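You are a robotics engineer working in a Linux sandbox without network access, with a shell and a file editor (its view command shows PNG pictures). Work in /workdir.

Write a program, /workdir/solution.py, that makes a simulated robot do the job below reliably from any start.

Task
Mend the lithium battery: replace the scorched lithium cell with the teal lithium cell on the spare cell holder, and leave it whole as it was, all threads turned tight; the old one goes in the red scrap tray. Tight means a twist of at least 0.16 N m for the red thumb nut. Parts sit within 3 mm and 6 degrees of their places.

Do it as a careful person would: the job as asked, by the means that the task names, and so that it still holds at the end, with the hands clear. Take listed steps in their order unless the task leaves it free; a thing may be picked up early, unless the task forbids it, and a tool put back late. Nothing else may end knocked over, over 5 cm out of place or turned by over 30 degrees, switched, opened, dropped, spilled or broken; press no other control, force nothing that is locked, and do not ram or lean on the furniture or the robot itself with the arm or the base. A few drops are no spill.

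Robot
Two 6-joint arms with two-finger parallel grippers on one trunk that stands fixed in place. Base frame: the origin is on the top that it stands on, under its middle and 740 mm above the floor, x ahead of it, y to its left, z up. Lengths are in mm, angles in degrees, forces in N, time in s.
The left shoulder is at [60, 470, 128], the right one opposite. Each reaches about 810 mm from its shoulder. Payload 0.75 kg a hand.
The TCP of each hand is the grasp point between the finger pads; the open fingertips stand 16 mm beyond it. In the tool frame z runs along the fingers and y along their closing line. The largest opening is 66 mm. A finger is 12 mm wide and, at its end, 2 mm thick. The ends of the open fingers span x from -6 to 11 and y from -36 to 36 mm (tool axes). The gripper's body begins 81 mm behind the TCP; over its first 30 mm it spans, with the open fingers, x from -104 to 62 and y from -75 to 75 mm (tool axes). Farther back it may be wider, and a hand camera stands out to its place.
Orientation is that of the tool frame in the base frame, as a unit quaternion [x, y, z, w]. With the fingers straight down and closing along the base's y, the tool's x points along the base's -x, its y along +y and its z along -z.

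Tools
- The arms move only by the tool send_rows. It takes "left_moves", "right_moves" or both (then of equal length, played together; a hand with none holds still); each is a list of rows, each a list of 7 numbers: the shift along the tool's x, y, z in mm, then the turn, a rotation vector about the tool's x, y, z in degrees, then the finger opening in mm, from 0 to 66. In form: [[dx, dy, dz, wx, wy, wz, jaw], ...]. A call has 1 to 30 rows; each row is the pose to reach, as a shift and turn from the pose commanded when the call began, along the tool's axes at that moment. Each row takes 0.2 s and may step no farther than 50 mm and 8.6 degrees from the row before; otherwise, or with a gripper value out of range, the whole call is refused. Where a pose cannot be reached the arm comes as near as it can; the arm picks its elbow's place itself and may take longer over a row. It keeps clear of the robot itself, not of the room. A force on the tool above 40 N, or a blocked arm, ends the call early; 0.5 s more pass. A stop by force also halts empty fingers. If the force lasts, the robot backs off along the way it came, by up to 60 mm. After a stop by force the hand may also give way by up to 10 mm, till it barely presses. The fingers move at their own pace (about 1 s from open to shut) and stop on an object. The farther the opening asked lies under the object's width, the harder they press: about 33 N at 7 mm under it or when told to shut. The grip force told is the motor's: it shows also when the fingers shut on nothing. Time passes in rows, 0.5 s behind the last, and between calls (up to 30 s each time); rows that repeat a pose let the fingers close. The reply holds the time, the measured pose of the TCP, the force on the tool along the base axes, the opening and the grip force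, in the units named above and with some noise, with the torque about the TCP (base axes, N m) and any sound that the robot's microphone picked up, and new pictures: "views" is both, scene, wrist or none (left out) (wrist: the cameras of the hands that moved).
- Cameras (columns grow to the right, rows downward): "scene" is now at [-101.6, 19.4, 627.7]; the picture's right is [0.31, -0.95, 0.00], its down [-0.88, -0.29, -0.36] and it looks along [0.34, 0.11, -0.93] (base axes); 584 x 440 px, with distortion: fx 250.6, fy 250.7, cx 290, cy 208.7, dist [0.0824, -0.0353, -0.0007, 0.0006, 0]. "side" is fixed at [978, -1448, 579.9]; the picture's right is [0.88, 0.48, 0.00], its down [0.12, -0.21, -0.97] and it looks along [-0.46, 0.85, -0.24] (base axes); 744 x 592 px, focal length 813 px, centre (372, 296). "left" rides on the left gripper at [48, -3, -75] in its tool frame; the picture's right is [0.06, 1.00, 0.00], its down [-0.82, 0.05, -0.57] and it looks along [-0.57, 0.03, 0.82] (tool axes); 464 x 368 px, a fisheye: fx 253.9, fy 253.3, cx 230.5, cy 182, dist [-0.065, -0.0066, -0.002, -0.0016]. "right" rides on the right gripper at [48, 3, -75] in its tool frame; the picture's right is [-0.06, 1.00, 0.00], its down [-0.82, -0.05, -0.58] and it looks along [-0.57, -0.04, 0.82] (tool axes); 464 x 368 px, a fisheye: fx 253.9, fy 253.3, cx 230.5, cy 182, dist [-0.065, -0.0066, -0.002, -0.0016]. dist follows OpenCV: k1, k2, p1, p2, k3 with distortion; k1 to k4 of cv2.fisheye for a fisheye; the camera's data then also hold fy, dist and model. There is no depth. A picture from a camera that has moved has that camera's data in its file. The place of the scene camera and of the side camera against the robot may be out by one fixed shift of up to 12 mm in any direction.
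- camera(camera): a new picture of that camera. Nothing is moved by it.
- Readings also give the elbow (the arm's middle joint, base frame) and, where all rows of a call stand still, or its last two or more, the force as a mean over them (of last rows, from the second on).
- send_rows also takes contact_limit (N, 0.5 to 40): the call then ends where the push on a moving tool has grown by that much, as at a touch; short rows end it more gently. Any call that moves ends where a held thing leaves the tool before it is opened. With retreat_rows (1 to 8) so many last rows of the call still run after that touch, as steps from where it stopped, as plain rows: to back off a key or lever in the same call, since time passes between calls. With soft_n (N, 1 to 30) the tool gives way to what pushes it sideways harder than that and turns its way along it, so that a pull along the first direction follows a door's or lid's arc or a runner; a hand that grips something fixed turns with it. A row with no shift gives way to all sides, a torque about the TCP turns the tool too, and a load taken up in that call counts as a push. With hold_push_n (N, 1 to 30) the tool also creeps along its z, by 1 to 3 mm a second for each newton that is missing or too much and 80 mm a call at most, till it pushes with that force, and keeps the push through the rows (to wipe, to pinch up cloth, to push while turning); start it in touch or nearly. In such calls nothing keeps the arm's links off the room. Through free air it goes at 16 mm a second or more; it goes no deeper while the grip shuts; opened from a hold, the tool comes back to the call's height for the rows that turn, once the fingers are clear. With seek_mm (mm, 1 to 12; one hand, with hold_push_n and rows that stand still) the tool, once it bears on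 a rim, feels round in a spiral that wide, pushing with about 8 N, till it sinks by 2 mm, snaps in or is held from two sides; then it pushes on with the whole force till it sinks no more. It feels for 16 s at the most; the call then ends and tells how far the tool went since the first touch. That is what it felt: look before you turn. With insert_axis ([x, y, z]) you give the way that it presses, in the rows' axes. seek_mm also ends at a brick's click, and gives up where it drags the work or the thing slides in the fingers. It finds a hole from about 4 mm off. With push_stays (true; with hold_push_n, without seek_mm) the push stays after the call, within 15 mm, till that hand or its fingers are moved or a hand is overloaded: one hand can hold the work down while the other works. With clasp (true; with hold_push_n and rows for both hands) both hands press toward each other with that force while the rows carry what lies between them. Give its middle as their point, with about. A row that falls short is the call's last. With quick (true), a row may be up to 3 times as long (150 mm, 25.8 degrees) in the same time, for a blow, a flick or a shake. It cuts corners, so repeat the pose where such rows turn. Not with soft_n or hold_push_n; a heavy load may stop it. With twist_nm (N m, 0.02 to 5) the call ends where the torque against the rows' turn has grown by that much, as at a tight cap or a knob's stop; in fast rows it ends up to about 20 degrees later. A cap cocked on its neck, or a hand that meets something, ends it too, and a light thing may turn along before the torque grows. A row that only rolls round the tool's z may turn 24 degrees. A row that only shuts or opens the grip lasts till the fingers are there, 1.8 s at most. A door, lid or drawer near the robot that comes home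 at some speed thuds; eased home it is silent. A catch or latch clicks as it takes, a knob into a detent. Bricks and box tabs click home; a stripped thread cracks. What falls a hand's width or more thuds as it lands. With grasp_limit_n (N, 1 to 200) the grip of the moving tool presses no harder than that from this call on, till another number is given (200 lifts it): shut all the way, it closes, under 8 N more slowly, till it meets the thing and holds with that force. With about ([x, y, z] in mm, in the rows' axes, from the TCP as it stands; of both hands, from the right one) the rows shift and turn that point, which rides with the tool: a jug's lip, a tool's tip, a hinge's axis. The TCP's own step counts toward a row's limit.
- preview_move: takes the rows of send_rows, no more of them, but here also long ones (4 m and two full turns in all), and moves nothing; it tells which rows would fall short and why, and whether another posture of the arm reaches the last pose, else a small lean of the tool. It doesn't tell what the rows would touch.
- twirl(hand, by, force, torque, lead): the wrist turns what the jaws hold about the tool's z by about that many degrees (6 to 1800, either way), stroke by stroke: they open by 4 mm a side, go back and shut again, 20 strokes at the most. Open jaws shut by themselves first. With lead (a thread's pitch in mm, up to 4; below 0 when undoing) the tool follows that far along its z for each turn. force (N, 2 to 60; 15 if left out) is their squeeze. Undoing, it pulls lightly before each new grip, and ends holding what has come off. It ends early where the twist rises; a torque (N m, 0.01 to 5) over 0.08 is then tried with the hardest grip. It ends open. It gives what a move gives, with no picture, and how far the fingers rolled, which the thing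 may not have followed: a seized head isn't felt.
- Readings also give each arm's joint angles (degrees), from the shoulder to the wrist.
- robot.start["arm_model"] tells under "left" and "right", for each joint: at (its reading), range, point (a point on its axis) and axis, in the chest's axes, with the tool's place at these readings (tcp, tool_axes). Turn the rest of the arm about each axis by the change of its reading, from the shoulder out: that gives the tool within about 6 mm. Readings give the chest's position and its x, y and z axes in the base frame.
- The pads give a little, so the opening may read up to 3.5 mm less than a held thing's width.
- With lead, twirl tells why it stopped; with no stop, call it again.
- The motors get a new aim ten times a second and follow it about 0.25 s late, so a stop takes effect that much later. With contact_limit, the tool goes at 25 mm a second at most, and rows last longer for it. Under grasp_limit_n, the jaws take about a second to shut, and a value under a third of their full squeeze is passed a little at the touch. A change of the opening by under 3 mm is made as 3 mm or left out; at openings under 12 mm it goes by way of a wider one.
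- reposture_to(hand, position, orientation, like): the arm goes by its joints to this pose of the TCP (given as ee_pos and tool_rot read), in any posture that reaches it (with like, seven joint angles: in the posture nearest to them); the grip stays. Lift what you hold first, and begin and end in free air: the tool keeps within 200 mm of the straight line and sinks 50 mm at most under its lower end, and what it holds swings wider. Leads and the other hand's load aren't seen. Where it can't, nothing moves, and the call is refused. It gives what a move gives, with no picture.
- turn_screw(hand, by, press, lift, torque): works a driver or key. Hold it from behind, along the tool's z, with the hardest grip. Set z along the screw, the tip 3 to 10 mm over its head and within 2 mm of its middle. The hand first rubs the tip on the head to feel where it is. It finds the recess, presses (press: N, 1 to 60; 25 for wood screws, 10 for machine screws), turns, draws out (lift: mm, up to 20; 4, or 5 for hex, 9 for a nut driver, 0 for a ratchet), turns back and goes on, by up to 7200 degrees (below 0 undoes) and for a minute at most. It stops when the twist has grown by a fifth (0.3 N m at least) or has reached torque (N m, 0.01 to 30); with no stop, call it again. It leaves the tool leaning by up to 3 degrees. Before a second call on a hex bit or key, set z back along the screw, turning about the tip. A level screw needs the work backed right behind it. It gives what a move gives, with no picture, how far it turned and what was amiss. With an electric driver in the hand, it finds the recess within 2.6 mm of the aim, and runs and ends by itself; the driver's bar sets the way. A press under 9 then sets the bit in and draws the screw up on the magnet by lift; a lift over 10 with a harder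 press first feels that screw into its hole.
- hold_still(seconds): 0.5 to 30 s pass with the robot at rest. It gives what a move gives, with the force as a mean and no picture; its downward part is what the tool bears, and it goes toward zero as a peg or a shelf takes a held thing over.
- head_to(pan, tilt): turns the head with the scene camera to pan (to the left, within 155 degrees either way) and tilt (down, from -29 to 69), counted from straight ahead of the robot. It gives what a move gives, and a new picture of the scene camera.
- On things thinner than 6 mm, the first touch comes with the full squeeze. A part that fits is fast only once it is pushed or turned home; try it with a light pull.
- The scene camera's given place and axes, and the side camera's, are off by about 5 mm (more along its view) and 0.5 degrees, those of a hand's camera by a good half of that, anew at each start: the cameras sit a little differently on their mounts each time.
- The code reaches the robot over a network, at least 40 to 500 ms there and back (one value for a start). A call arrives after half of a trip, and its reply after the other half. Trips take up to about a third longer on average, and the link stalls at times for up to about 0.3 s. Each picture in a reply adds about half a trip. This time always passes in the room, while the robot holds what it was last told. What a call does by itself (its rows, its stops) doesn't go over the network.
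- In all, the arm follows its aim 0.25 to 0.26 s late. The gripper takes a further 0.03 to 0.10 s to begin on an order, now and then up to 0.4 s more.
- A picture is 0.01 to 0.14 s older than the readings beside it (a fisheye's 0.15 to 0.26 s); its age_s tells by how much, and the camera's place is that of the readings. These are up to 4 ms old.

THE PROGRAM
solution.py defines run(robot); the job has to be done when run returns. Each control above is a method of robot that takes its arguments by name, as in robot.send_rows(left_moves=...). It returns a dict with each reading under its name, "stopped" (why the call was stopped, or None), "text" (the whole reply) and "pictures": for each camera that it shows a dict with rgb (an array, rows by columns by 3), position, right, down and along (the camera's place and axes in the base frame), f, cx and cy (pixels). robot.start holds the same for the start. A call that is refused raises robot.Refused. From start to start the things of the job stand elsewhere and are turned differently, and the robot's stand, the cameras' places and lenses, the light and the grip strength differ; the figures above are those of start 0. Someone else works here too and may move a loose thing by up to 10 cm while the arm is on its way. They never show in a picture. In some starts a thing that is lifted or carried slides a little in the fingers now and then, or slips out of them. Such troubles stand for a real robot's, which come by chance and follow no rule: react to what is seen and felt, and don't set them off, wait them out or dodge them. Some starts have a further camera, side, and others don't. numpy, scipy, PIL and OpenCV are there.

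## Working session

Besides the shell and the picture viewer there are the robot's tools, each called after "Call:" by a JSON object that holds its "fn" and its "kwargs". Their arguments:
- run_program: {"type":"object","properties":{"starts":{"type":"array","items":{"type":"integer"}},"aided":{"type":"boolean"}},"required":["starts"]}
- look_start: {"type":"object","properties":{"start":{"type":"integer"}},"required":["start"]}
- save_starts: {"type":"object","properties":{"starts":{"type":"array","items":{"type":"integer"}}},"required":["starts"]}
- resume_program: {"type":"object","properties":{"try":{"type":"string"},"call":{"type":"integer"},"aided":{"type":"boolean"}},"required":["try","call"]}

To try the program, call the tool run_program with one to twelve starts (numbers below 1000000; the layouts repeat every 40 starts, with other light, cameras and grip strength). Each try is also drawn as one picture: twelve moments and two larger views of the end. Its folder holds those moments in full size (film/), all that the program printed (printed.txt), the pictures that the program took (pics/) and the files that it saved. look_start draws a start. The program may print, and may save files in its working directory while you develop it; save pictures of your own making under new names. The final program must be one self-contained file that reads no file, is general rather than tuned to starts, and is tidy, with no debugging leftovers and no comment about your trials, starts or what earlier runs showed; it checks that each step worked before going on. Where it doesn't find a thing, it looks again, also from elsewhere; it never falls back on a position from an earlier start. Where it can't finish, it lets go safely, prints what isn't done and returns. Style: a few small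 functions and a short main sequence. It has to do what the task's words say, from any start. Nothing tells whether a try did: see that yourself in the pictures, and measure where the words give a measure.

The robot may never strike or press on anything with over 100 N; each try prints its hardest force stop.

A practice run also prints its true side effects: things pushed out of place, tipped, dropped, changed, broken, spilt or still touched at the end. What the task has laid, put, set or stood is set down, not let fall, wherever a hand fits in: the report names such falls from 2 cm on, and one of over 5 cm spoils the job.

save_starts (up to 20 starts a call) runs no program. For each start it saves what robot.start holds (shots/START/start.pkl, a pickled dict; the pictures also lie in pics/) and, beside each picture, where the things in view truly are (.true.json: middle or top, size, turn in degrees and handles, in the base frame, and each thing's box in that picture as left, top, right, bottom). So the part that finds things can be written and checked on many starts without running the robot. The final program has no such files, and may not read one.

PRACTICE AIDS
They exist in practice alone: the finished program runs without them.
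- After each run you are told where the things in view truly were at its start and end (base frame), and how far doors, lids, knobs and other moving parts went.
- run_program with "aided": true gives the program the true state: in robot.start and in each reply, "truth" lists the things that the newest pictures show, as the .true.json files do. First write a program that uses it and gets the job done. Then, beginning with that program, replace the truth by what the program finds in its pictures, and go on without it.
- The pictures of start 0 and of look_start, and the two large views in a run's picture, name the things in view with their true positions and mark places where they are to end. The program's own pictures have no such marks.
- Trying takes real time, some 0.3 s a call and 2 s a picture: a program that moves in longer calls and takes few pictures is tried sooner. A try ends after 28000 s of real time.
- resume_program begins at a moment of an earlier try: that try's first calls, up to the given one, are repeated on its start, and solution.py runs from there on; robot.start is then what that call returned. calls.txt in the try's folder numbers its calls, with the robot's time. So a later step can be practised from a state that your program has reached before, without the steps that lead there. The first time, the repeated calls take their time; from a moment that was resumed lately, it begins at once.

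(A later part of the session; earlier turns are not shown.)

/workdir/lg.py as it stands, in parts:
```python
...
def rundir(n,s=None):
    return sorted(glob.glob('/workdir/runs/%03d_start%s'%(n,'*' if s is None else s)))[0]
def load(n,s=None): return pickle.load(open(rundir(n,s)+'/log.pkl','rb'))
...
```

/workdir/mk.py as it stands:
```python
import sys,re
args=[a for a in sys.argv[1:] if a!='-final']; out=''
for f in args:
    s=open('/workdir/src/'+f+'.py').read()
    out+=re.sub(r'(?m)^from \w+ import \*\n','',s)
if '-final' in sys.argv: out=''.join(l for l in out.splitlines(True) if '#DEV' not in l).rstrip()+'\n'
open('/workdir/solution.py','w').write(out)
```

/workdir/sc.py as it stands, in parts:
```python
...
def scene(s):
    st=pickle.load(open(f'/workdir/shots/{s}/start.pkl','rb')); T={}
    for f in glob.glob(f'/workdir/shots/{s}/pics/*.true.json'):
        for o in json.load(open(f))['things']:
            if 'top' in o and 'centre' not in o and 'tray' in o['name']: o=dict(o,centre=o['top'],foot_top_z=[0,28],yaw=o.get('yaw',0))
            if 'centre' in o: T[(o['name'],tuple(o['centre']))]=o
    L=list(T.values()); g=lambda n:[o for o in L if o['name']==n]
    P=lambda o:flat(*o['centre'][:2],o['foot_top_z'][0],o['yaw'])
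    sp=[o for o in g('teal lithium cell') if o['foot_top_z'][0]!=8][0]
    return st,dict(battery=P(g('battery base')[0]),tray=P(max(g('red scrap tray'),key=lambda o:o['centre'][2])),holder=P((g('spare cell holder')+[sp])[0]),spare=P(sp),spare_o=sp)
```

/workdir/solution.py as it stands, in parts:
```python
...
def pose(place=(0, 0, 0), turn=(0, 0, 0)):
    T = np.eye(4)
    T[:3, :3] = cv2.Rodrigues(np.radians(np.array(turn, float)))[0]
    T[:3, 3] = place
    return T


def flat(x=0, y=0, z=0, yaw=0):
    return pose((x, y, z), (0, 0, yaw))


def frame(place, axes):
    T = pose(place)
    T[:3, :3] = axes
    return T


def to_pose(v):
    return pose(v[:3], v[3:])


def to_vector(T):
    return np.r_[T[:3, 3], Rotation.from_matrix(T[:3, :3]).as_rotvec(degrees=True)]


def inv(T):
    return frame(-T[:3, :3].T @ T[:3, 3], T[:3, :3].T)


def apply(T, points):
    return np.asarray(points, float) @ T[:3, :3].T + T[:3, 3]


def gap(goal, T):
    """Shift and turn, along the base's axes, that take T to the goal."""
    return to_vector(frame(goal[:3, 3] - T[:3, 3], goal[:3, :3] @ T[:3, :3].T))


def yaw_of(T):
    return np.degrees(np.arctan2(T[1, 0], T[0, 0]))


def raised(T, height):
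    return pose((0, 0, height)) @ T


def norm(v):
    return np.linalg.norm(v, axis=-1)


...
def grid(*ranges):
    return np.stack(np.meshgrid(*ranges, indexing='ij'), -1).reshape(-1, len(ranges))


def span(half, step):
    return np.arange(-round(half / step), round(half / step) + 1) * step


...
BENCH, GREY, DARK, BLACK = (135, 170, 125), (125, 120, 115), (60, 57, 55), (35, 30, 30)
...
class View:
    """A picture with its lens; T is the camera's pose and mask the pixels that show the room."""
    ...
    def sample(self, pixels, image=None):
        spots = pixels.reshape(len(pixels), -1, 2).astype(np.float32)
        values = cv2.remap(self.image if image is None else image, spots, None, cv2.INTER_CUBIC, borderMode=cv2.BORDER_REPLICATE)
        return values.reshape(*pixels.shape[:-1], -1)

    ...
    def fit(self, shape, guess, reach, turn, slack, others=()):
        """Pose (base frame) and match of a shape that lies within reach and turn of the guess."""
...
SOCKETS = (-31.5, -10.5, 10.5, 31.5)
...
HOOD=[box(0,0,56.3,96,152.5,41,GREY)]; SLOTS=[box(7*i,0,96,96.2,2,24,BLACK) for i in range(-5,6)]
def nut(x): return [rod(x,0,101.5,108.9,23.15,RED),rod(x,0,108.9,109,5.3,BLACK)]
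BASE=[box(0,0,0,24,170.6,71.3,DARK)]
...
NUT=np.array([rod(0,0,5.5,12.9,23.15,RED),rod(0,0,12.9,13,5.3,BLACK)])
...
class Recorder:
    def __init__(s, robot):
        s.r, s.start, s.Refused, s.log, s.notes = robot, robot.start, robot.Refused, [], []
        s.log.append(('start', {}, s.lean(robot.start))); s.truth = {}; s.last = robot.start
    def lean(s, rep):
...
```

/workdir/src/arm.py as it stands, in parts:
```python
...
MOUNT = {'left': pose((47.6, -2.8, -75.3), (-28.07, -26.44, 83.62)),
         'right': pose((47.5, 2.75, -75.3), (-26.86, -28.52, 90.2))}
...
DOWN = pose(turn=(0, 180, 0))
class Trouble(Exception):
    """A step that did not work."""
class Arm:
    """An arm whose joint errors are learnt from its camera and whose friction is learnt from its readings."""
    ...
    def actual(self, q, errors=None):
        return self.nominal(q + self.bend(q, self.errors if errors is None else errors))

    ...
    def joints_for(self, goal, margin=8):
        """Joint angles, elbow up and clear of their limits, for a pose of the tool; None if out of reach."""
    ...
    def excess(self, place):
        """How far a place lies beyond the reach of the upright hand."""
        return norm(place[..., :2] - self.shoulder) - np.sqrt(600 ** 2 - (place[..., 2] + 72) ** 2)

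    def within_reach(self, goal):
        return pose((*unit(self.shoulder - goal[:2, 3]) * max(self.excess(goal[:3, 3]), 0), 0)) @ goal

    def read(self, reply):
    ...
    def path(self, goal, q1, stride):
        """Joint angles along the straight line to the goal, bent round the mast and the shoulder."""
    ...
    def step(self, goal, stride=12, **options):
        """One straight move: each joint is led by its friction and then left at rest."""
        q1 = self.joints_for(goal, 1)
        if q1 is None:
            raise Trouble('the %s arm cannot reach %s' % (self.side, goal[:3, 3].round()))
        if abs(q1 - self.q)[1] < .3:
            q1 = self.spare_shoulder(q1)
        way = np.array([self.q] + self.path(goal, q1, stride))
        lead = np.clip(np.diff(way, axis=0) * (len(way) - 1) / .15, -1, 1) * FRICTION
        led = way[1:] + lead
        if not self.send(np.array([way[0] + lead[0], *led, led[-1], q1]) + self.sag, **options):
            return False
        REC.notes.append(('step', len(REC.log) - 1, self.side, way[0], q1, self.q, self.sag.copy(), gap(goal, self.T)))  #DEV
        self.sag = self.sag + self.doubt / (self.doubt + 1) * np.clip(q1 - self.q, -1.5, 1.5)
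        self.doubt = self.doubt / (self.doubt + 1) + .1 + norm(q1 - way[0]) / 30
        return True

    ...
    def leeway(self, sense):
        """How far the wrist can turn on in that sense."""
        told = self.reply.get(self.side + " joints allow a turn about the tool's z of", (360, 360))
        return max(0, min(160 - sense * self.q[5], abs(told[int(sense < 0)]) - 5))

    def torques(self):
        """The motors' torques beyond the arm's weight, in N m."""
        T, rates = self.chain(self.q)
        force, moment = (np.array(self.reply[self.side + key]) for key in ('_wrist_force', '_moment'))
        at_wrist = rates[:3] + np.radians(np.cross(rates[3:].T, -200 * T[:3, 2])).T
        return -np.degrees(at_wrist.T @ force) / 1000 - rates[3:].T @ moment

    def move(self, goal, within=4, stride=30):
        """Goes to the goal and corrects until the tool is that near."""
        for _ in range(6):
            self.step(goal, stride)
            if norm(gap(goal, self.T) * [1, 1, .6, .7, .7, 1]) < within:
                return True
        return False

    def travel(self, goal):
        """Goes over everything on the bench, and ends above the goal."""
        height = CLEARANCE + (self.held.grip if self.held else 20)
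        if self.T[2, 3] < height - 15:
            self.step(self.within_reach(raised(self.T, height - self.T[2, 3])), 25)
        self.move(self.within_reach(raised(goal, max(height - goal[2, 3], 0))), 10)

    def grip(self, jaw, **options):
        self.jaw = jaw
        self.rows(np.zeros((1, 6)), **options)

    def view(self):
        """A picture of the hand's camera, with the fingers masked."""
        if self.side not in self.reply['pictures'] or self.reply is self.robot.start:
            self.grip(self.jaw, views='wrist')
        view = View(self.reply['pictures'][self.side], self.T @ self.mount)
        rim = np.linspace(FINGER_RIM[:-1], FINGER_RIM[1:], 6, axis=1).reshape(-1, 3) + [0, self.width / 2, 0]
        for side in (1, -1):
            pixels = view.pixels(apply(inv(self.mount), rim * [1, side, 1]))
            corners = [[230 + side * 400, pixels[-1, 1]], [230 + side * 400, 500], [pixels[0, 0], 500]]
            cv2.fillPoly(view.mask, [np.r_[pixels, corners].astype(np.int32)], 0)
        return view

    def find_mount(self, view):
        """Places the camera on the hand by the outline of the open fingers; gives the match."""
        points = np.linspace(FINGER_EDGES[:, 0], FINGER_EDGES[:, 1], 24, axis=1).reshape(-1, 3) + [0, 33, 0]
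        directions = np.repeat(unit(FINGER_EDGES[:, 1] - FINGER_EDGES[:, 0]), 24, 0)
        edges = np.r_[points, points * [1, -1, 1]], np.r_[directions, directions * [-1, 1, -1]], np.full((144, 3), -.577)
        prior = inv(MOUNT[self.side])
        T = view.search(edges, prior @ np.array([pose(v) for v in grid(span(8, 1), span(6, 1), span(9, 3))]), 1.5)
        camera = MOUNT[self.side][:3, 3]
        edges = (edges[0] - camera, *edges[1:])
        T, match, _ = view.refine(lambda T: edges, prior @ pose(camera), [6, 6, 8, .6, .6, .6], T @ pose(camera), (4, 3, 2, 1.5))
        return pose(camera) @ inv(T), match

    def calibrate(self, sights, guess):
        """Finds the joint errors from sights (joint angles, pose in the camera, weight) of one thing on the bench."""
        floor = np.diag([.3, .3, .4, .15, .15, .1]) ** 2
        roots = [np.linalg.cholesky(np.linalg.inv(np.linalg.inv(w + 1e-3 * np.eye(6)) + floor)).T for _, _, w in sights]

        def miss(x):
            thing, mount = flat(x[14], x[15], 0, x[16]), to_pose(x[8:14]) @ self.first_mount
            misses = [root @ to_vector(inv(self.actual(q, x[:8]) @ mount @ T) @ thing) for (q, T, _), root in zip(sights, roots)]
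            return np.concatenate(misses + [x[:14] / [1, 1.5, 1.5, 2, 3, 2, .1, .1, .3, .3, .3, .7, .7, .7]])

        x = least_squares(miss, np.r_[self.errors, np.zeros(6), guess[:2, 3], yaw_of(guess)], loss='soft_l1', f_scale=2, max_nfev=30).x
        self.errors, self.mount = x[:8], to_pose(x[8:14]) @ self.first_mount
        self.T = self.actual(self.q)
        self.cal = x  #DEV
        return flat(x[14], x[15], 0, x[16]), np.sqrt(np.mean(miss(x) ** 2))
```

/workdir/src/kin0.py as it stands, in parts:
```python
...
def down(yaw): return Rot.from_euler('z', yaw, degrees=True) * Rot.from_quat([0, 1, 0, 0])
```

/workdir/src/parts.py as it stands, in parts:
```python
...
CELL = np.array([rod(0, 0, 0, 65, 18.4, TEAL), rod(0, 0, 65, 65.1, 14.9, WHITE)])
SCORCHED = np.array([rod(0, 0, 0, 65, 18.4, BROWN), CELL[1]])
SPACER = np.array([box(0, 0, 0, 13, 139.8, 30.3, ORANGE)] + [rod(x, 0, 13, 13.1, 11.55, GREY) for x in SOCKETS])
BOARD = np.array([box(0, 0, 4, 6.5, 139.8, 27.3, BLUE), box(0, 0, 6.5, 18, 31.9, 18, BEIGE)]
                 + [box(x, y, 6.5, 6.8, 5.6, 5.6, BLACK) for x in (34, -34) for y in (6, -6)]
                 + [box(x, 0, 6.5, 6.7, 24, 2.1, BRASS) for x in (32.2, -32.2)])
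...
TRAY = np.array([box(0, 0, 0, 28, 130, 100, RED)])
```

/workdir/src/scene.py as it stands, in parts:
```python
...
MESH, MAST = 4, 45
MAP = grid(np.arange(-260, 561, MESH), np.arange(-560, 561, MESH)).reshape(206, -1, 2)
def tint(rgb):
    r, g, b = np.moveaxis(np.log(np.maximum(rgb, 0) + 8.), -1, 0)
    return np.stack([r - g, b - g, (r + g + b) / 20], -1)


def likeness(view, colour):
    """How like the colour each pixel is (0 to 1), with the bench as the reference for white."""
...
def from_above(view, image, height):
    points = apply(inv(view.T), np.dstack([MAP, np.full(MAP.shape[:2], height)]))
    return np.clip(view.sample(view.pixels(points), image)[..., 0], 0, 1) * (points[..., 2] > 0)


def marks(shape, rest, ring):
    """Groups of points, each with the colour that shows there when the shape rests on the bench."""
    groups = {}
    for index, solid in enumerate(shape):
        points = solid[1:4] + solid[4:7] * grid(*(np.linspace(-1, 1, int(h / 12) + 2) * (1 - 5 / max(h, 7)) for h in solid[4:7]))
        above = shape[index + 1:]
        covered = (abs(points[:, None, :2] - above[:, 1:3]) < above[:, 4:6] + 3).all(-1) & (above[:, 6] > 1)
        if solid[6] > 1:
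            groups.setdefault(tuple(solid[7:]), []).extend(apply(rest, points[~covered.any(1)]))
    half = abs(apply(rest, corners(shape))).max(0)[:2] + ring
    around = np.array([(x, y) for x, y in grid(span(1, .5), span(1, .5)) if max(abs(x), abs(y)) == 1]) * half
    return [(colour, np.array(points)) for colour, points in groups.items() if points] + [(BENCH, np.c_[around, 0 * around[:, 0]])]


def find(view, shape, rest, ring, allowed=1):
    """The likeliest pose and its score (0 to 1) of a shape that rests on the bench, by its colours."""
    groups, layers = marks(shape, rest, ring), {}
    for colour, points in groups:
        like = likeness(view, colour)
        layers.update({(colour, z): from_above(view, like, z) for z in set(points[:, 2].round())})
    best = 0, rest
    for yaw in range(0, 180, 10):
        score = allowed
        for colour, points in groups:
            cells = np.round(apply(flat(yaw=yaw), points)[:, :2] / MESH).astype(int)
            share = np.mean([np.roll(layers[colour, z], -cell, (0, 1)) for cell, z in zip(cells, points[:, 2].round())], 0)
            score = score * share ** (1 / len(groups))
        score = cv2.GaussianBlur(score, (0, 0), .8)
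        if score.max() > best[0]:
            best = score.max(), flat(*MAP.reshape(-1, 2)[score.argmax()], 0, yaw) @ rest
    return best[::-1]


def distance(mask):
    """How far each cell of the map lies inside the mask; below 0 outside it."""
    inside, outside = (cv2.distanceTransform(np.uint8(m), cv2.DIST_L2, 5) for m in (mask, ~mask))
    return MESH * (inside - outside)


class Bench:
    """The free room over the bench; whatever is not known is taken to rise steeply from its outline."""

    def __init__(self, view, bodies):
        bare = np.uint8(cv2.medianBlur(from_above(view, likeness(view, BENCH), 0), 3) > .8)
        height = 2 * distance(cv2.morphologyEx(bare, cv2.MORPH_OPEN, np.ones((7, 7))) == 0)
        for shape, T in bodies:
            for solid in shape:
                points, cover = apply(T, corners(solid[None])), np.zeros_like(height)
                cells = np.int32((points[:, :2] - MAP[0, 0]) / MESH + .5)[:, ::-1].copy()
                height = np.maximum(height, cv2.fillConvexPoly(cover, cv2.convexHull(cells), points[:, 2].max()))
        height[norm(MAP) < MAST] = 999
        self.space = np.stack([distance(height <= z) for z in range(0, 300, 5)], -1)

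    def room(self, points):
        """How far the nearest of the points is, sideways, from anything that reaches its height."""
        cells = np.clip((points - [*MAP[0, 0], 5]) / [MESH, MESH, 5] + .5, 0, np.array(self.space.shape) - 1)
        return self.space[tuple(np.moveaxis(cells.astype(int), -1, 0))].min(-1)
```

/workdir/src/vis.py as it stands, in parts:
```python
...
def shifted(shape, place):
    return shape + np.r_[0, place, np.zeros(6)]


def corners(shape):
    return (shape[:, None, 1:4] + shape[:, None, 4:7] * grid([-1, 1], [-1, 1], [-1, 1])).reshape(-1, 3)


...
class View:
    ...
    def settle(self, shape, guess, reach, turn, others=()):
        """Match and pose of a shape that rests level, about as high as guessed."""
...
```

```bash
cd /workdir && python3 - <<'EOF'
s=open('src/scene.py').read()
old=s[s.index("        bare = np.uint8("):s.index("        height[norm(MAP) < MAST]")]
new='''        bare = np.uint8(cv2.medianBlur(from_above(view, likeness(view, BENCH), 0), 3) > .8)
        known, eye = np.zeros(bare.shape), view.T[:3, 3]
        for points in [apply(T, corners(solid[None])) for shape, T in bodies for solid in shape]:
            bare |= cv2.dilate(covered(eye + (points - eye) * eye[2] / (eye[2] - points[:, 2:])), np.ones((5, 5)))
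            known = np.maximum(known, covered(points) * points[:, 2].max())
        height = np.maximum(known, 2 * distance(cv2.morphologyEx(bare, cv2.MORPH_OPEN, np.ones((7, 7))) == 0))
'''
s=s.replace(old,new)
s=s.replace('''class Bench:''','''def covered(points):
    """The cells of the map under the hull of the points."""
    cells = np.int32((points[:, :2] - MAP[0, 0]) / MESH + .5)[:, ::-1].copy()
    return cv2.fillConvexPoly(np.zeros(MAP.shape[:2], np.uint8), cv2.convexHull(cells), 1)


class Bench:''')
s=s.replace("covered = (abs(points","hidden = (abs(points").replace("points[~covered.any(1)]","points[~hidden.any(1)]")
s=s.replace('''    """The likeliest pose and its score (0 to 1) of a shape that rests on the bench, by its colours."""''','''    """Score (0 to 1) and likeliest pose of a shape that rests on the bench, by its colours."""''').replace("return best[::-1]","return best")
open('src/scene.py','w').write(s)

s=open('src/arm.py').read()
old=s[s.index("    def calibrate(self"):]
new='''    def calibrate(self, sights, guess, doubt):
        """Finds the joint errors from sights (joint angles, pose in the camera, weight) of a thing near the guess."""
        floor = np.diag([.3, .3, .4, .15, .15, .1]) ** 2
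        roots = [np.linalg.cholesky(np.linalg.inv(np.linalg.inv(w + 1e-3 * np.eye(6)) + floor)).T for _, _, w in sights]
        spread = [1, 1.5, 1.5, 2, 3, 2, .1, .1, .3, .3, .3, .7, .7, .7, doubt, doubt, doubt]

        def miss(x):
            thing, mount = guess @ flat(x[14], x[15], 0, x[16]), to_pose(x[8:14]) @ self.first_mount
            misses = [root @ to_vector(inv(self.actual(q, x[:8]) @ mount @ T) @ thing) for (q, T, _), root in zip(sights, roots)]
            return np.concatenate(misses + [x / spread])

        x = least_squares(miss, np.r_[self.errors, np.zeros(9)], loss='soft_l1', f_scale=2, max_nfev=30).x
        self.errors, self.mount = x[:8], to_pose(x[8:14]) @ self.first_mount
        self.T = self.actual(self.q)
        self.cal = x, np.sqrt(np.mean(miss(x) ** 2))  #DEV
        return guess @ flat(x[14], x[15], 0, x[16])


'''
s=s.replace(old,new)
s=s.replace('''    def find_mount(self, view):
        """Places the camera on the hand by the outline of the open fingers; gives the match."""
''','''    def find_mount(self):
        """Places the camera on the hand by the outline of the open fingers."""
        view = self.view()
''')
s=s.replace('''        return pose(camera) @ inv(T), match
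''','''        print('mount', self.side, gap(pose(camera) @ inv(T), MOUNT[self.side]), '%.2f' % match)  #DEV
        if match < .4:
            raise Trouble('the %s camera does not show its fingers clearly' % self.side)
        self.mount = self.first_mount = pose(camera) @ inv(T)
''')
s=s.replace('''        return view

    def find_mount''','''        REC.notes.append(('view', len(REC.log) - 1, self.side, REC.tag, view.T, self.T, self.mount, view.mask))  #DEV
        return view

    def find_mount''')
open('src/arm.py','w').write(s)
s=open('src/rec.py').read()
s=s.replace("s.truth = {};","s.tag = '';")
open('src/rec.py','w').write(s)
EOF
cat > src/job.py <<'EOF'
from arm import *
# ---------------------------------------------------------------- the job

BODY = np.r_[grid([-104, -60, -20, 20, 62], [-75, -38, 0, 38, 75], [-81]), [[62, 0, -62]]]
FINGERS = np.array([(x, side * y, z) for side in (1, -1) for x, y, z in ((2, 2, 16), (2, 14, -10), (2, 40, -45))])
LYING = pose((-32.5, 0, 9), (0, 90, 0))


class Part:
    """A thing with its pose T, which is None while it sits at its seat in the battery.

    Its foot meets guides at the heights of the gates. It is taken at grip above the foot, where it has that width."""

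    def __init__(self, name, shape, seat=(0, 0, 0), gates=(), grip=0, width=0):
        self.name, self.shape, self.seat, self.gates, self.grip, self.width = name, shape, pose(seat), gates, grip, width
        self.T, self.round, self.opening = None, shape[0, 0] > 0, width + 18


class Job:
    def __init__(self, robot):
        self.robot, self.arms, self.offset = robot, [Arm(robot, side) for side in ('left', 'right')], np.eye(4)
        self.cells = [Part('cell', CELL, (x, 0, 8), (73, 24), 54, 18) for x in SOCKETS]
        self.layers = [Part('hood', HOOD, (0, 0, 60), (104, 71), 32, 41), Part('board', BOARD, (0, 0, 73), (104,), 24, 18),
                       Part('spacer', SPACER, (0, 0, 64), (104, 73), 19, 30)]
        self.nuts = [Part('nut', NUT, (x, 0, 96), (104,), 18.5, 23) for x in (60, -60)]
        self.parts = self.cells + self.layers[::-1] + self.nuts
        self.battery, self.tray, self.spare = Part('battery', BASE), Part('tray', TRAY), Part('spare cell', CELL, (0, 0, 8), (73, 24), 54, 18)
        self.restack()

    def restack(self):
        self.battery.shape = np.vstack([BASE] + [shifted(p.shape, p.seat[:3, 3]) for p in self.parts if p.T is None])

    def place(self, part):
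        return self.battery.T @ part.seat if part.T is None else part.T

    def loose(self):
        """Everything that is known to stand on the bench by itself."""
        things = {self.battery, self.tray, self.spare, *self.parts} - {arm.held for arm in self.arms}
        return [thing for thing in things if thing.T is not None]

    # ------------------------------------------------------------ looking

    def clear_away(self, but=None):
        for arm in self.arms:
            if arm is not but and norm(gap(arm.home, arm.T)) > 60:
                arm.travel(arm.home)

    def survey(self, pan=0):
        """Maps the bench from the scene camera, with the arms out of its way."""
        self.clear_away()
        self.scene = View(self.robot.head_to(pan=pan, tilt=66)['pictures']['scene'])
        self.scene.T = self.offset @ self.scene.T
        self.bench = Bench(self.scene, [(thing.shape, thing.T) for thing in self.loose()])
        REC.notes.append(('survey', len(REC.log) - 1, self.scene.T, [(thing.shape, thing.T) for thing in self.loose()]))  #DEV

    def search(self, thing):
        """Finds a thing anywhere on the bench, turning the head if need be."""
        cell = thing.shape[0, 6] == CELL[0, 6]
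        rests = ((np.eye(4), 45), (LYING, 12)) if cell else ((np.eye(4), 16),)
        for pan in (0, 35, -35):
            self.survey(pan)
            allowed = self.bench.space[..., 25] > 0
            for other in self.loose():
                if other is not thing:
                    allowed &= covered(apply(other.T, corners(other.shape))) == 0
            score, T = max((find(self.scene, thing.shape, rest, ring, allowed) for rest, ring in rests), key=lambda found: found[0])
            print('search', thing.name, '%.2f' % score, T[:3, 3], 'lying' * int(T[2, 2] < .5))  #DEV
            if score > (.15 if cell else .6):
                if not thing.round:
                    T = self.scene.settle(thing.shape, T, 12, 90)[1]
                    T = T @ flat(0, 0, -T[2, 3], 180 * (thing.T is not None and T[:3, 0] @ thing.T[:3, 0] < 0))
                thing.T = T
                return
        raise Trouble('the %s is nowhere to be seen' % thing.name)

    def sight(self, arm, part, reach):
        """Corrects the pose of a part, or of the battery that it sits in, from the hand's camera."""
        thing = self.battery if part.T is None else part
        REC.tag = 'sight %s %d' % (part.name, reach)  #DEV
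        view, others = arm.view(), [(arm.held.shape, arm.T @ arm.hold)] if arm.held else []
        turn = 0 if thing.round and thing.T[2, 2] > .5 else reach / 2
        fits = [view.settle(thing.shape, thing.T, reach, turn, others)]
        fits += [view.settle(thing.shape, fits[0][1] @ flat(slot), 0, turn, others) for slot in (7, -7) if len(thing.shape) > 30 or thing is self.layers[0]]
        match, T = max(fits, key=lambda fit: fit[0])
        print('  ', REC.tag, thing.name, gap(T, thing.T)[[0, 1, 2, 5]], '%.2f' % match)  #DEV
        REC.notes.append(('fit', len(REC.log) - 1, thing.shape, thing.T, T, reach, turn, others, match))  #DEV
        if match < .45:
            raise Trouble('the %s is not where it was' % thing.name)
        thing.T = T

    def check_hold(self, arm):
        """Measures how the held part sits in the fingers."""
        REC.tag = 'hold ' + arm.held.name  #DEV
        part, view, others = arm.held, arm.view(), [(self.battery.shape, self.battery.T)]
        match, T = view.fit(part.shape, arm.T @ arm.hold, arm.T, 3, 1, [5, 2, 4, 2, 5, 2], others)
        print('  ', REC.tag, to_vector(inv(raised(DOWN, part.grip) @ inv(T) @ arm.T @ DOWN @ flat(z=-part.grip))) * 0 + to_vector(DOWN @ inv(arm.T) @ T), '%.2f' % match, arm.width)  #DEV
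        REC.notes.append(('hold', len(REC.log) - 1, part.shape, arm.T @ arm.hold, T, others, match))  #DEV
        if match < .3 or abs(arm.width - part.width) > 5:
            raise Trouble('the %s is not in the hand as it should be' % part.name)
        arm.hold = inv(arm.T) @ T

    def calibrate(self, arm, doubt):
        """Learns an arm's errors by looking at the battery from several sides."""
        self.clear_away(arm)
        guess, sights = self.battery.T, []
        heading = self.best(arm, [arm.within_reach(guess @ flat(0, 0, 200, yaw) @ DOWN) for yaw in (0, 180)])
        heading = yaw_of(guess) + 180 * heading
        for swing, height, back in ((0, 206, 67), (0, 161, 57), (60, 196, 37), (-60, 196, 37), (0, 246, 105)):
            middle = self.battery.T[:3, 3]
            eye = arm.within_reach(flat(*middle[:2], height, heading + swing) @ pose((48 - back, 0, 0))) @ pose((-48, 0, 0))
            x, y, _ = middle - eye[:3, 3]
            arm.travel(flat(*eye[:3, 3], np.degrees(np.arctan2(y, x))) @ pose((48, 0, 0)) @ DOWN)
            REC.tag = 'cal'  #DEV
            view, shape, slack = arm.view(), self.battery.shape, [30, 30, 10, 4, 4, 8]
            T = view.fit(shape, self.battery.T, raised(self.battery.T, 100), *((12, 4) if sights else (45, 10)), slack)[1]
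            tilted = [raised(T, 100) @ pose((0, 0, -100), (0, 0, 0)) for _ in ()]
            tilted = [T @ pose((0, 0, 100), tilt) @ pose((0, 0, -100)) for tilt in grid(span(4.5, 4.5), span(4.5, 4.5), [0])]
            match, T = max((view.fit(shape, T, raised(T, 100), 3, 1, slack) for T in tilted), key=lambda fit: fit[0])
            match, T = view.fit(shape, T, T, 0, 0, slack)
            print('   cal', to_vector(inv(self.battery.T) @ T), '%.2f' % match)  #DEV
            if match < .45:
                raise Trouble('the battery is not where it was')
            sights.append((arm.q, inv(view.T) @ T, view.weight))
            self.battery.T = arm.calibrate(sights, guess, doubt)
        print(arm.side, *arm.cal)  #DEV

    def prepare(self):
        self.search(self.battery)
        seen = self.battery.T
        for arm, doubt in zip(sorted(self.arms, key=lambda arm: arm.excess(seen[:3, 3])), (20, 2)):
            arm.find_mount()
            self.calibrate(arm, doubt)
        self.offset = pose(self.battery.T[:3, 3] - seen[:3, 3]) @ self.offset
        self.search(self.tray)
        self.search(self.spare)

    # ------------------------------------------------------------ choosing

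    def best(self, arm, goals):
        """Which of these poses of the tool has most room and leaves the wrist near its middle."""
        angles = [arm.joints_for(goal) for goal in goals]
        scores = [-999 if q is None else min(self.bench.room(apply(goal, BODY)), 30) - abs(q[[3, 5]]).sum() / 15
                  for goal, q in zip(goals, angles)]
        if max(scores) == -999:
            raise Trouble('the %s arm cannot reach %s' % (arm.side, goals[0][:3, 3].round()))
        return int(np.argmax(scores))

    def spot(self, arms, part, rest, holds):
        """A free place for the part at rest, which these arms reach and the first can serve with all the holds."""
        half = abs(apply(rest, corners(part.shape))).max(0)
        hand = np.r_[BODY, FINGERS + np.sign(FINGERS) * [0, part.opening / 2, 0]]
        points = np.vstack([grid(span(half[0], half[0] / 6), span(half[1], half[1]), [0])] + [apply(hold, hand) for hold in holds])
        options = grid(MAP[::3, 0, 0], MAP[0, ::3, 1], [0])
        for arm in arms:
            options = options[(arm.excess(options + [0, 0, 90]) < 0) & (norm(options[:, :2] - arm.shoulder) > 230)]
        yaws, away = np.arange(0, 360, 20), options[:, :2] - arms[0].shoulder
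        room = np.stack([self.bench.room(options[:, None] + apply(flat(yaw=yaw), points)) for yaw in yaws], 1)
        roll = abs((yaws - np.degrees(np.arctan2(away[:, 1:], away[:, :1])) + 180) % 360 - 180)
        score = np.minimum(room, 32) - roll / 40 - (norm(options - self.battery.T[:3, 3]) + norm(away))[:, None] / 60
        for i, j in zip(*np.unravel_index(np.argsort(-score, None)[:400], score.shape)):
            T = flat(*options[i], yaws[j])
            if room[i, j] > 6 and all(arms[0].joints_for(T @ hold, 12) is not None for hold in holds):
                print('   spot', part.name, options[i], yaws[j], room[i, j])  #DEV
                return T
        raise Trouble('there is no room to put the %s down' % part.name)

    # ------------------------------------------------------------ handling

    def approach(self, arm, part):
        """Brings the open fingers round a part."""
        def goal(above=0):
            return self.place(part) @ pose((0, 0, part.grip + above)) @ DOWN

        self.clear_away(arm)
        turns = [flat(yaw=yaw) for yaw in ((0, 180) if part.T is None else range(0, 360, 20) if part.round else (0,))]
        turn = turns[self.best(arm, [turned(goal(), turn) for turn in turns])]
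        if part.T is None:
            part.seat = part.seat @ turn
        else:
            part.T = part.T @ turn
        arm.jaw = 66
        arm.travel(goal() @ pose((25, 0, 0)))
        self.sight(arm, part, 25)
        arm.jaw = part.opening
        arm.move(arm.within_reach(goal(32)), 2.5)
        self.sight(arm, part, 5)
        arm.move(goal(14), 1.5, 12)
        if not arm.move(goal(), 1.5, 8) and norm(gap(goal(), arm.T)) > 3:
            raise Trouble('the fingers do not get round the %s' % part.name)

    def lift(self, arm, part):
        """Closes the fingers on a part and draws it straight up, off its guides."""
        arm.grip(0, grasp_limit_n=200)
        if abs(arm.width - part.width) > 5:
            raise Trouble('the fingers have missed the %s' % part.name)
        rise = 25 if part.T is not None else part.gates[0] + 8 - part.seat[2, 3]
        part.T = self.place(part)
        arm.held, arm.hold = part, inv(arm.T) @ part.T
        self.restack()
        arm.step(raised(arm.T, rise), 6)
        self.check_hold(arm)

    def bring(self, part, target):
        """Takes a part with an arm that reaches the target too, passing it on by way of the bench if need be."""
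        places = np.array([self.place(part)[:3, 3], target]) + [0, 0, part.grip + 30]
        places[0, 2] += (part.T is None) * 50
        arm = min(self.arms, key=lambda arm: arm.excess(places).max())
        if arm.excess(places).max() > 0:
            giver, arm = sorted(self.arms, key=lambda arm: arm.excess(places[0]))
            self.survey()
            self.approach(giver, part)
            self.lift(giver, part)
            self.park(giver, arm)
        self.approach(arm, part)
        self.lift(arm, part)
        return arm

    def let_go(self, arm, T):
        part, arm.held = arm.held, None
        part.T = T
        self.restack()
        arm.grip(part.opening)
        arm.step(arm.within_reach(raised(arm.T, 32)), 10)

    def set_down(self, arm, T):
        arm.travel(T @ inv(arm.hold))
        arm.move(raised(T, 20) @ inv(arm.hold), 4)
        self.check_hold(arm)
        arm.move(raised(T, 6) @ inv(arm.hold), 2.5, 8)
        arm.step(raised(T, -1) @ inv(arm.hold), 3)
        self.let_go(arm, T)

    def park(self, *arms):
        arm, part = arms[0], arms[0].held
        self.set_down(arm, self.spot(arms, part, np.eye(4), [inv(arm.hold)]))
        self.sight(arm, part, 8)

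    def lower(self, arm, seat, heights):
        """Lowers the held part past its gates; tells whether it got down."""
        for height in heights:
            def goal(above):
                return raised(seat, height + above - seat[2, 3] + self.battery.T[2, 3]) @ inv(arm.hold)

            depth = max(-8, arm.held.seat[2, 3] - 1 - height)
            arm.move(goal(4), .8, 6)
            before = to_vector(inv(seat) @ arm.T @ arm.hold)  #DEV
            arm.step(goal(depth), 2)
            print('   gate', height, before, to_vector(inv(seat) @ arm.T @ arm.hold), 'short %.1f' % -gap(goal(depth), arm.T)[2], arm.torques()[1:3])  #DEV
            if gap(goal(depth), arm.T)[2] < -3.5:
                return False
        return True

    def insert(self, arm, bottom):
        """Brings the held part over the battery and down its guides until its foot is at the bottom."""
        part = arm.held
        turns = [flat(yaw=yaw) for yaw in (0, 180)[:1 + part.round]]
        part.seat = part.seat @ turns[self.best(arm, [self.battery.T @ part.seat @ turn @ inv(arm.hold) for turn in turns])]

        def above(aside, height):
            return self.battery.T @ part.seat @ pose((0, aside, height - part.seat[2, 3])) @ inv(arm.hold)

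        aside = part.width + 6
        aside *= (1, -1)[self.best(arm, [arm.within_reach(above(aside, 114)), arm.within_reach(above(-aside, 114))])]
        arm.travel(above(aside, 114))
        self.sight(arm, self.battery, 25)
        for nudge in ((0, 0), (0, 0), (0, 1.3), (0, -1.3), (1.3, 0), (-1.3, 0)):
            arm.move(arm.within_reach(above(aside, 114)), 3)
            self.sight(arm, self.battery, 6)
            self.check_hold(arm)
            arm.move(arm.within_reach(above(0, 114)), 2)
            if self.lower(arm, self.battery.T @ part.seat @ flat(*nudge), part.gates + bottom):
                return
            arm.step(arm.within_reach(raised(arm.T, 114 - (arm.T @ arm.hold)[2, 3])), 6)
            self.check_hold(arm)
        raise Trouble('the %s does not go into its place' % part.name)

    def stroke(self, arm, nut, sense, pace=23.5, **options):
        """Winds the open hand back, centres it on the nut and turns that; gives the angle turned."""
        arm.roll(-sense * arm.leeway(-sense), nut.opening, views='wrist')
        REC.tag = 'stroke'  #DEV
        match, T = arm.view().settle(NUT, nut.T, 4, 0)
        if match < .4:
            raise Trouble('the nut is not between the fingers')
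        nut.T = flat(*T[:3, 3], yaw_of(arm.T @ DOWN))
        goal = raised(nut.T, nut.grip) @ DOWN
        if norm(gap(goal, arm.T)[:3] * [1, 1, .5]) > .8:
            arm.move(goal, .9)
        start = arm.q[5]
        arm.roll(sense * arm.leeway(sense), 0, pace, **options)
        print('   stroke %.0f z %.1f m %.2f w %.1f' % (arm.q[5] - start, nut.T[2, 3], match, arm.width), arm.reply['stopped'], arm.torques()[5], REC.brief('nut', nut.T), REC.brief('base'))  #DEV
        return abs(arm.q[5] - start)

    # ------------------------------------------------------------ steps

    def remove(self, part):
        self.survey()
        arm = min(self.arms, key=lambda arm: arm.excess(self.place(part)[:3, 3]))
        self.approach(arm, part)
        if part in self.nuts:
            part.T, turned_by = self.place(part), 0
            while turned_by < 2200:
                turned_by += self.stroke(arm, part, -1, grasp_limit_n=20)
            part.T = flat(*part.T[:3, 3], yaw_of(arm.T @ DOWN))
        self.lift(arm, part)
        self.park(arm)

    def refit(self, part):
        arm = self.bring(part, apply(self.battery.T, part.seat[:3, 3]) + [0, 0, 50 * (part is self.spare)])
        if part in self.nuts:
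            self.insert(arm, ())
            self.screw_on(arm, part)
        else:
            self.insert(arm, (part.seat[2, 3],))
        self.let_go(arm, None)
        self.sight(arm, part, 5)

    def screw_on(self, arm, nut):
        nut.T, arm.held = arm.T @ arm.hold, None
        nut.T = flat(*nut.T[:3, 3])
        turned_by = 0
        while turned_by < 2800:
            turned_by += self.stroke(arm, nut, 1, 23.5 if turned_by < 1200 else 10, grasp_limit_n=25, twist_nm=.25)
            if arm.reply['stopped']:
                break
        arm.held = nut

    def pick_out(self):
        """Finds the scorched cell in the opened battery."""
        arm = min(self.arms, key=lambda arm: arm.excess(self.battery.T[:3, 3]))
        self.clear_away(arm)
        goals = [arm.within_reach(self.battery.T @ flat(0, 0, 150, yaw) @ DOWN) for yaw in (90, -90)]
        arm.jaw = 66
        arm.travel(goals[self.best(arm, goals)] @ pose((45, 0, 0)))
        self.sight(arm, self.battery, 25)
        view, greens = arm.view(), []
        for cell in self.cells:
            pixels = view.pixels(apply(inv(view.T) @ self.place(cell), grid([-3, 0, 3], [0], [25, 35, 45])))
            greens.append(-np.median(tint(view.sample(pixels))[:, 0]))
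        print('greens', np.array(greens))  #DEV
        if np.sort(greens)[1] - min(greens) < .3:
            raise Trouble('no cell looks scorched')
        self.old = self.cells[int(np.argmin(greens))]
        self.old.name, self.old.shape, self.spare.seat = 'scorched cell', SCORCHED, self.old.seat
        self.parts.insert(0, self.spare)
        self.restack()

    def scrap(self):
        """Lays the scorched cell into the tray."""
        self.search(self.tray)
        arm = self.bring(self.old, self.tray.T[:3, 3])
        goals = [arm.within_reach(self.tray.T @ flat(0, 0, 190, yaw) @ pose((-30, 0, 0)) @ DOWN) for yaw in range(0, 360, 30)]
        arm.travel(goals[self.best(arm, goals)])
        self.sight(arm, self.tray, 30)
        poses = [self.tray.T @ flat(yaw=yaw) @ pose((25, 0, 12), (0, -55, 0)) for yaw in range(0, 360, 20)]
        self.set_down(arm, poses[self.best(arm, [T @ inv(arm.hold) for T in poses])])
        REC.tag = 'scrapped'  #DEV
        arm.view()
        arm.travel(goals[self.best(arm, goals)])
        arm.view()


def turned(T, turn):
    return frame(T[:3, 3], turn[:3, :3] @ T[:3, :3])


def steps(job):
    return ([(job.prepare,)] + [(job.remove, part) for part in job.nuts + job.layers] + [(job.pick_out,), (job.scrap,)]
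            + [(job.refit, part) for part in [job.spare] + job.layers[::-1] + job.nuts] + [(job.clear_away,)])


def run(robot):
    job, first = Job(robot), 0
    job, first = restore(robot, job)  #DEV
    for index, (step, *arguments) in list(enumerate(steps(job)))[first:]:
        state(job, index, step, arguments)  #DEV
        step(*arguments)
EOF
cat > src/saved.py <<'EOF'
SAVED=None
EOF
cat > src/rec.py <<'EOF'


import pickle as _pickle, traceback as _tb, base64 as _b64
np.set_printoptions(precision=1, suppress=True, linewidth=200)
class Recorder:
    def __init__(s, robot):
        s.r, s.start, s.Refused, s.log, s.notes = robot, robot.start, robot.Refused, [], []
        s.log.append(('start', {}, s.lean(robot.start))); s.tag = ''; s.last = robot.start; s.true = robot.start.get('truth', []); s.base = SAVED['call'] if SAVED else 0
    def lean(s, rep):
        rep = dict(rep)
        rep['pictures'] = {k: {a: (cv2.imencode('.png', b)[1] if a == 'rgb' else b) for a, b in p.items()} for k, p in rep.get('pictures', {}).items()}
        return rep
    def brief(s, name, near=None):
        L = [t for t in s.true if name in t['name'] and 'centre' in t]
        if not L: return ''
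        t = min(L, key=lambda t: 0 if near is None else norm(np.array(t['centre'][:2]) - near[:2, 3]))
        return '%s %s y%s t%s' % (t['centre'][:2], t['foot_top_z'][0], t.get('yaw'), t.get('tilt'))
    def __getattr__(s, name):
        def call(**k):
            rep = getattr(s.r, name)(**k)
            s.log.append((name, k, s.lean(rep))); s.last = rep
            if rep.get('pictures') and 'truth' in rep: s.true = rep['truth']
            for l in rep['text'].split('\n'):
                if 'sound' in l or 'heard' in l: print('   SOUND', l)
            return rep
        return call
def _freeze(x, parts):
    if isinstance(x, Part):
        if x not in parts: parts.append(x)
        return ('#part', parts.index(x))
    if isinstance(x, list): return [_freeze(y, parts) for y in x]
    return x
def _thaw(x, parts):
    if isinstance(x, tuple) and len(x) == 2 and isinstance(x[0], str) and x[0] == '#part': return parts[x[1]]
    if isinstance(x, list): return [_thaw(y, parts) for y in x]
    return x
def state(job, index, step, arguments):
    parts = []
    d = dict(call=REC.base + len(REC.log) - 1, index=index, job={k: _freeze(v, parts) for k, v in job.__dict__.items() if k not in ('robot', 'arms', 'scene', 'bench')},
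             arms=[{k: _freeze(v, parts) for k, v in a.__dict__.items() if k not in ('robot', 'reply')} for a in job.arms])
    d['parts'] = [p.__dict__ for p in parts]
    if hasattr(job, 'bench'): d['space'] = np.clip(job.bench.space, -120, 120).astype(np.int8)
    REC.notes.append(('state', len(REC.log) - 1, _pickle.dumps(d)))
    print('== %d %s %s call %d t=%.0f' % (index, step.__name__, [getattr(a, 'name', a) for a in arguments], d['call'], REC.last['time']))
def restore(robot, job):
    if not SAVED: return job, 0
    parts = [Part.__new__(Part) for _ in SAVED['parts']]
    for p, d in zip(parts, SAVED['parts']): p.__dict__.update(d)
    job.__dict__.update({k: _thaw(v, parts) for k, v in SAVED['job'].items()})
    for a, d in zip(job.arms, SAVED['arms']): a.__dict__.update({k: _thaw(v, parts) for k, v in d.items()})
    if 'space' in SAVED: job.bench = Bench.__new__(Bench); job.bench.space = SAVED['space'].astype(np.float32)
    return job, SAVED['index']
_run = run
def run(robot):
    global REC
    REC = Recorder(robot)
    try:
        _run(REC)
    except BaseException:
        print(_tb.format_exc()[-900:])
    finally:
        _pickle.dump((REC.log, REC.notes), open('log.pkl', 'wb'))
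EOF
cat > mkres.py <<'EOF'
import sys,base64,zlib,os
from lg import *
if len(sys.argv)>1:
    n,s,index=map(int,sys.argv[1:4])
    log,notes=load(n,s)
    d=[d for d in (pickle.loads(x[2]) for x in notes if x[0]=='state') if d['index']==index][0]
    open('src/saved.py','w').write('import pickle as _p, base64 as _b, zlib as _z\nSAVED=_p.loads(_z.decompress(_b.b64decode(%r)))\n'%base64.b64encode(zlib.compress(pickle.dumps(d),9)).decode())
    print('resume',os.path.basename(rundir(n,s)),'call',d['call'])
else: open('src/saved.py','w').write('SAVED=None\n')
os.system('python3 mk.py geo vis parts scene arm job saved rec; python3 -m py_compile solution.py; wc -c solution.py')
EOF
python3 mkres.py; grep -n "sound\|heard" -ri runs/00*/calls.txt | head -3; python3 - <<'EOF'
import sys; sys.path.insert(0,'/workdir')
from lg import *
keys=set()
for n in (9,12,13,14,15):
  for d in glob.glob('/workdir/runs/%03d_*'%n):
    try: log,_=pickle.load(open(d+'/log.pkl','rb'))
    except Exception as e: continue
    for l in log: keys|=set(l[2].keys())
print(keys)
EOF
```

```text
53916 solution.py
{"right joints allow a turn about the tool's z of", 'right_tool_rot', 'left_width', 'left hand out of reach, approached as far as the arm can', 'right_wrist_force', 'stopped in row 4 (right hand)', 'time', 'right_moment', 'right hand out of reach, approached as far as the arm can', 'right_elbow', 'left_ee_pos', 'left_mean force', 'text', 'left_tool_rot', 'stopped', 'right_grip_force', 'left_joint angles', "left joints allow a turn about the tool's z of", 'truth', 'left_grip_force', 'right_ee_pos', 'left_wrist_force', 'head pan, tilt', 'left_elbow', 'left_moment', 'right_mean force', 'right_width', 'right_joint angles', 'chest axes', 'stopped in row 20 (right hand)', 'pictures', 'stops so far',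 'arm_model', 'chest position'}
```

```bash
cd /workdir && python3 - <<'EOF'
s=open('src/job.py').read()
s=s.replace("to_vector(inv(raised(DOWN, part.grip) @ inv(T) @ arm.T @ DOWN @ flat(z=-part.grip))) * 0 + ","")
s=s.replace("            tilted = [raised(T, 100) @ pose((0, 0, -100), (0, 0, 0)) for _ in ()]\n","")
open('src/job.py','w').write(s)
EOF
python3 mkres.py
```

```text
53743 solution.py
```

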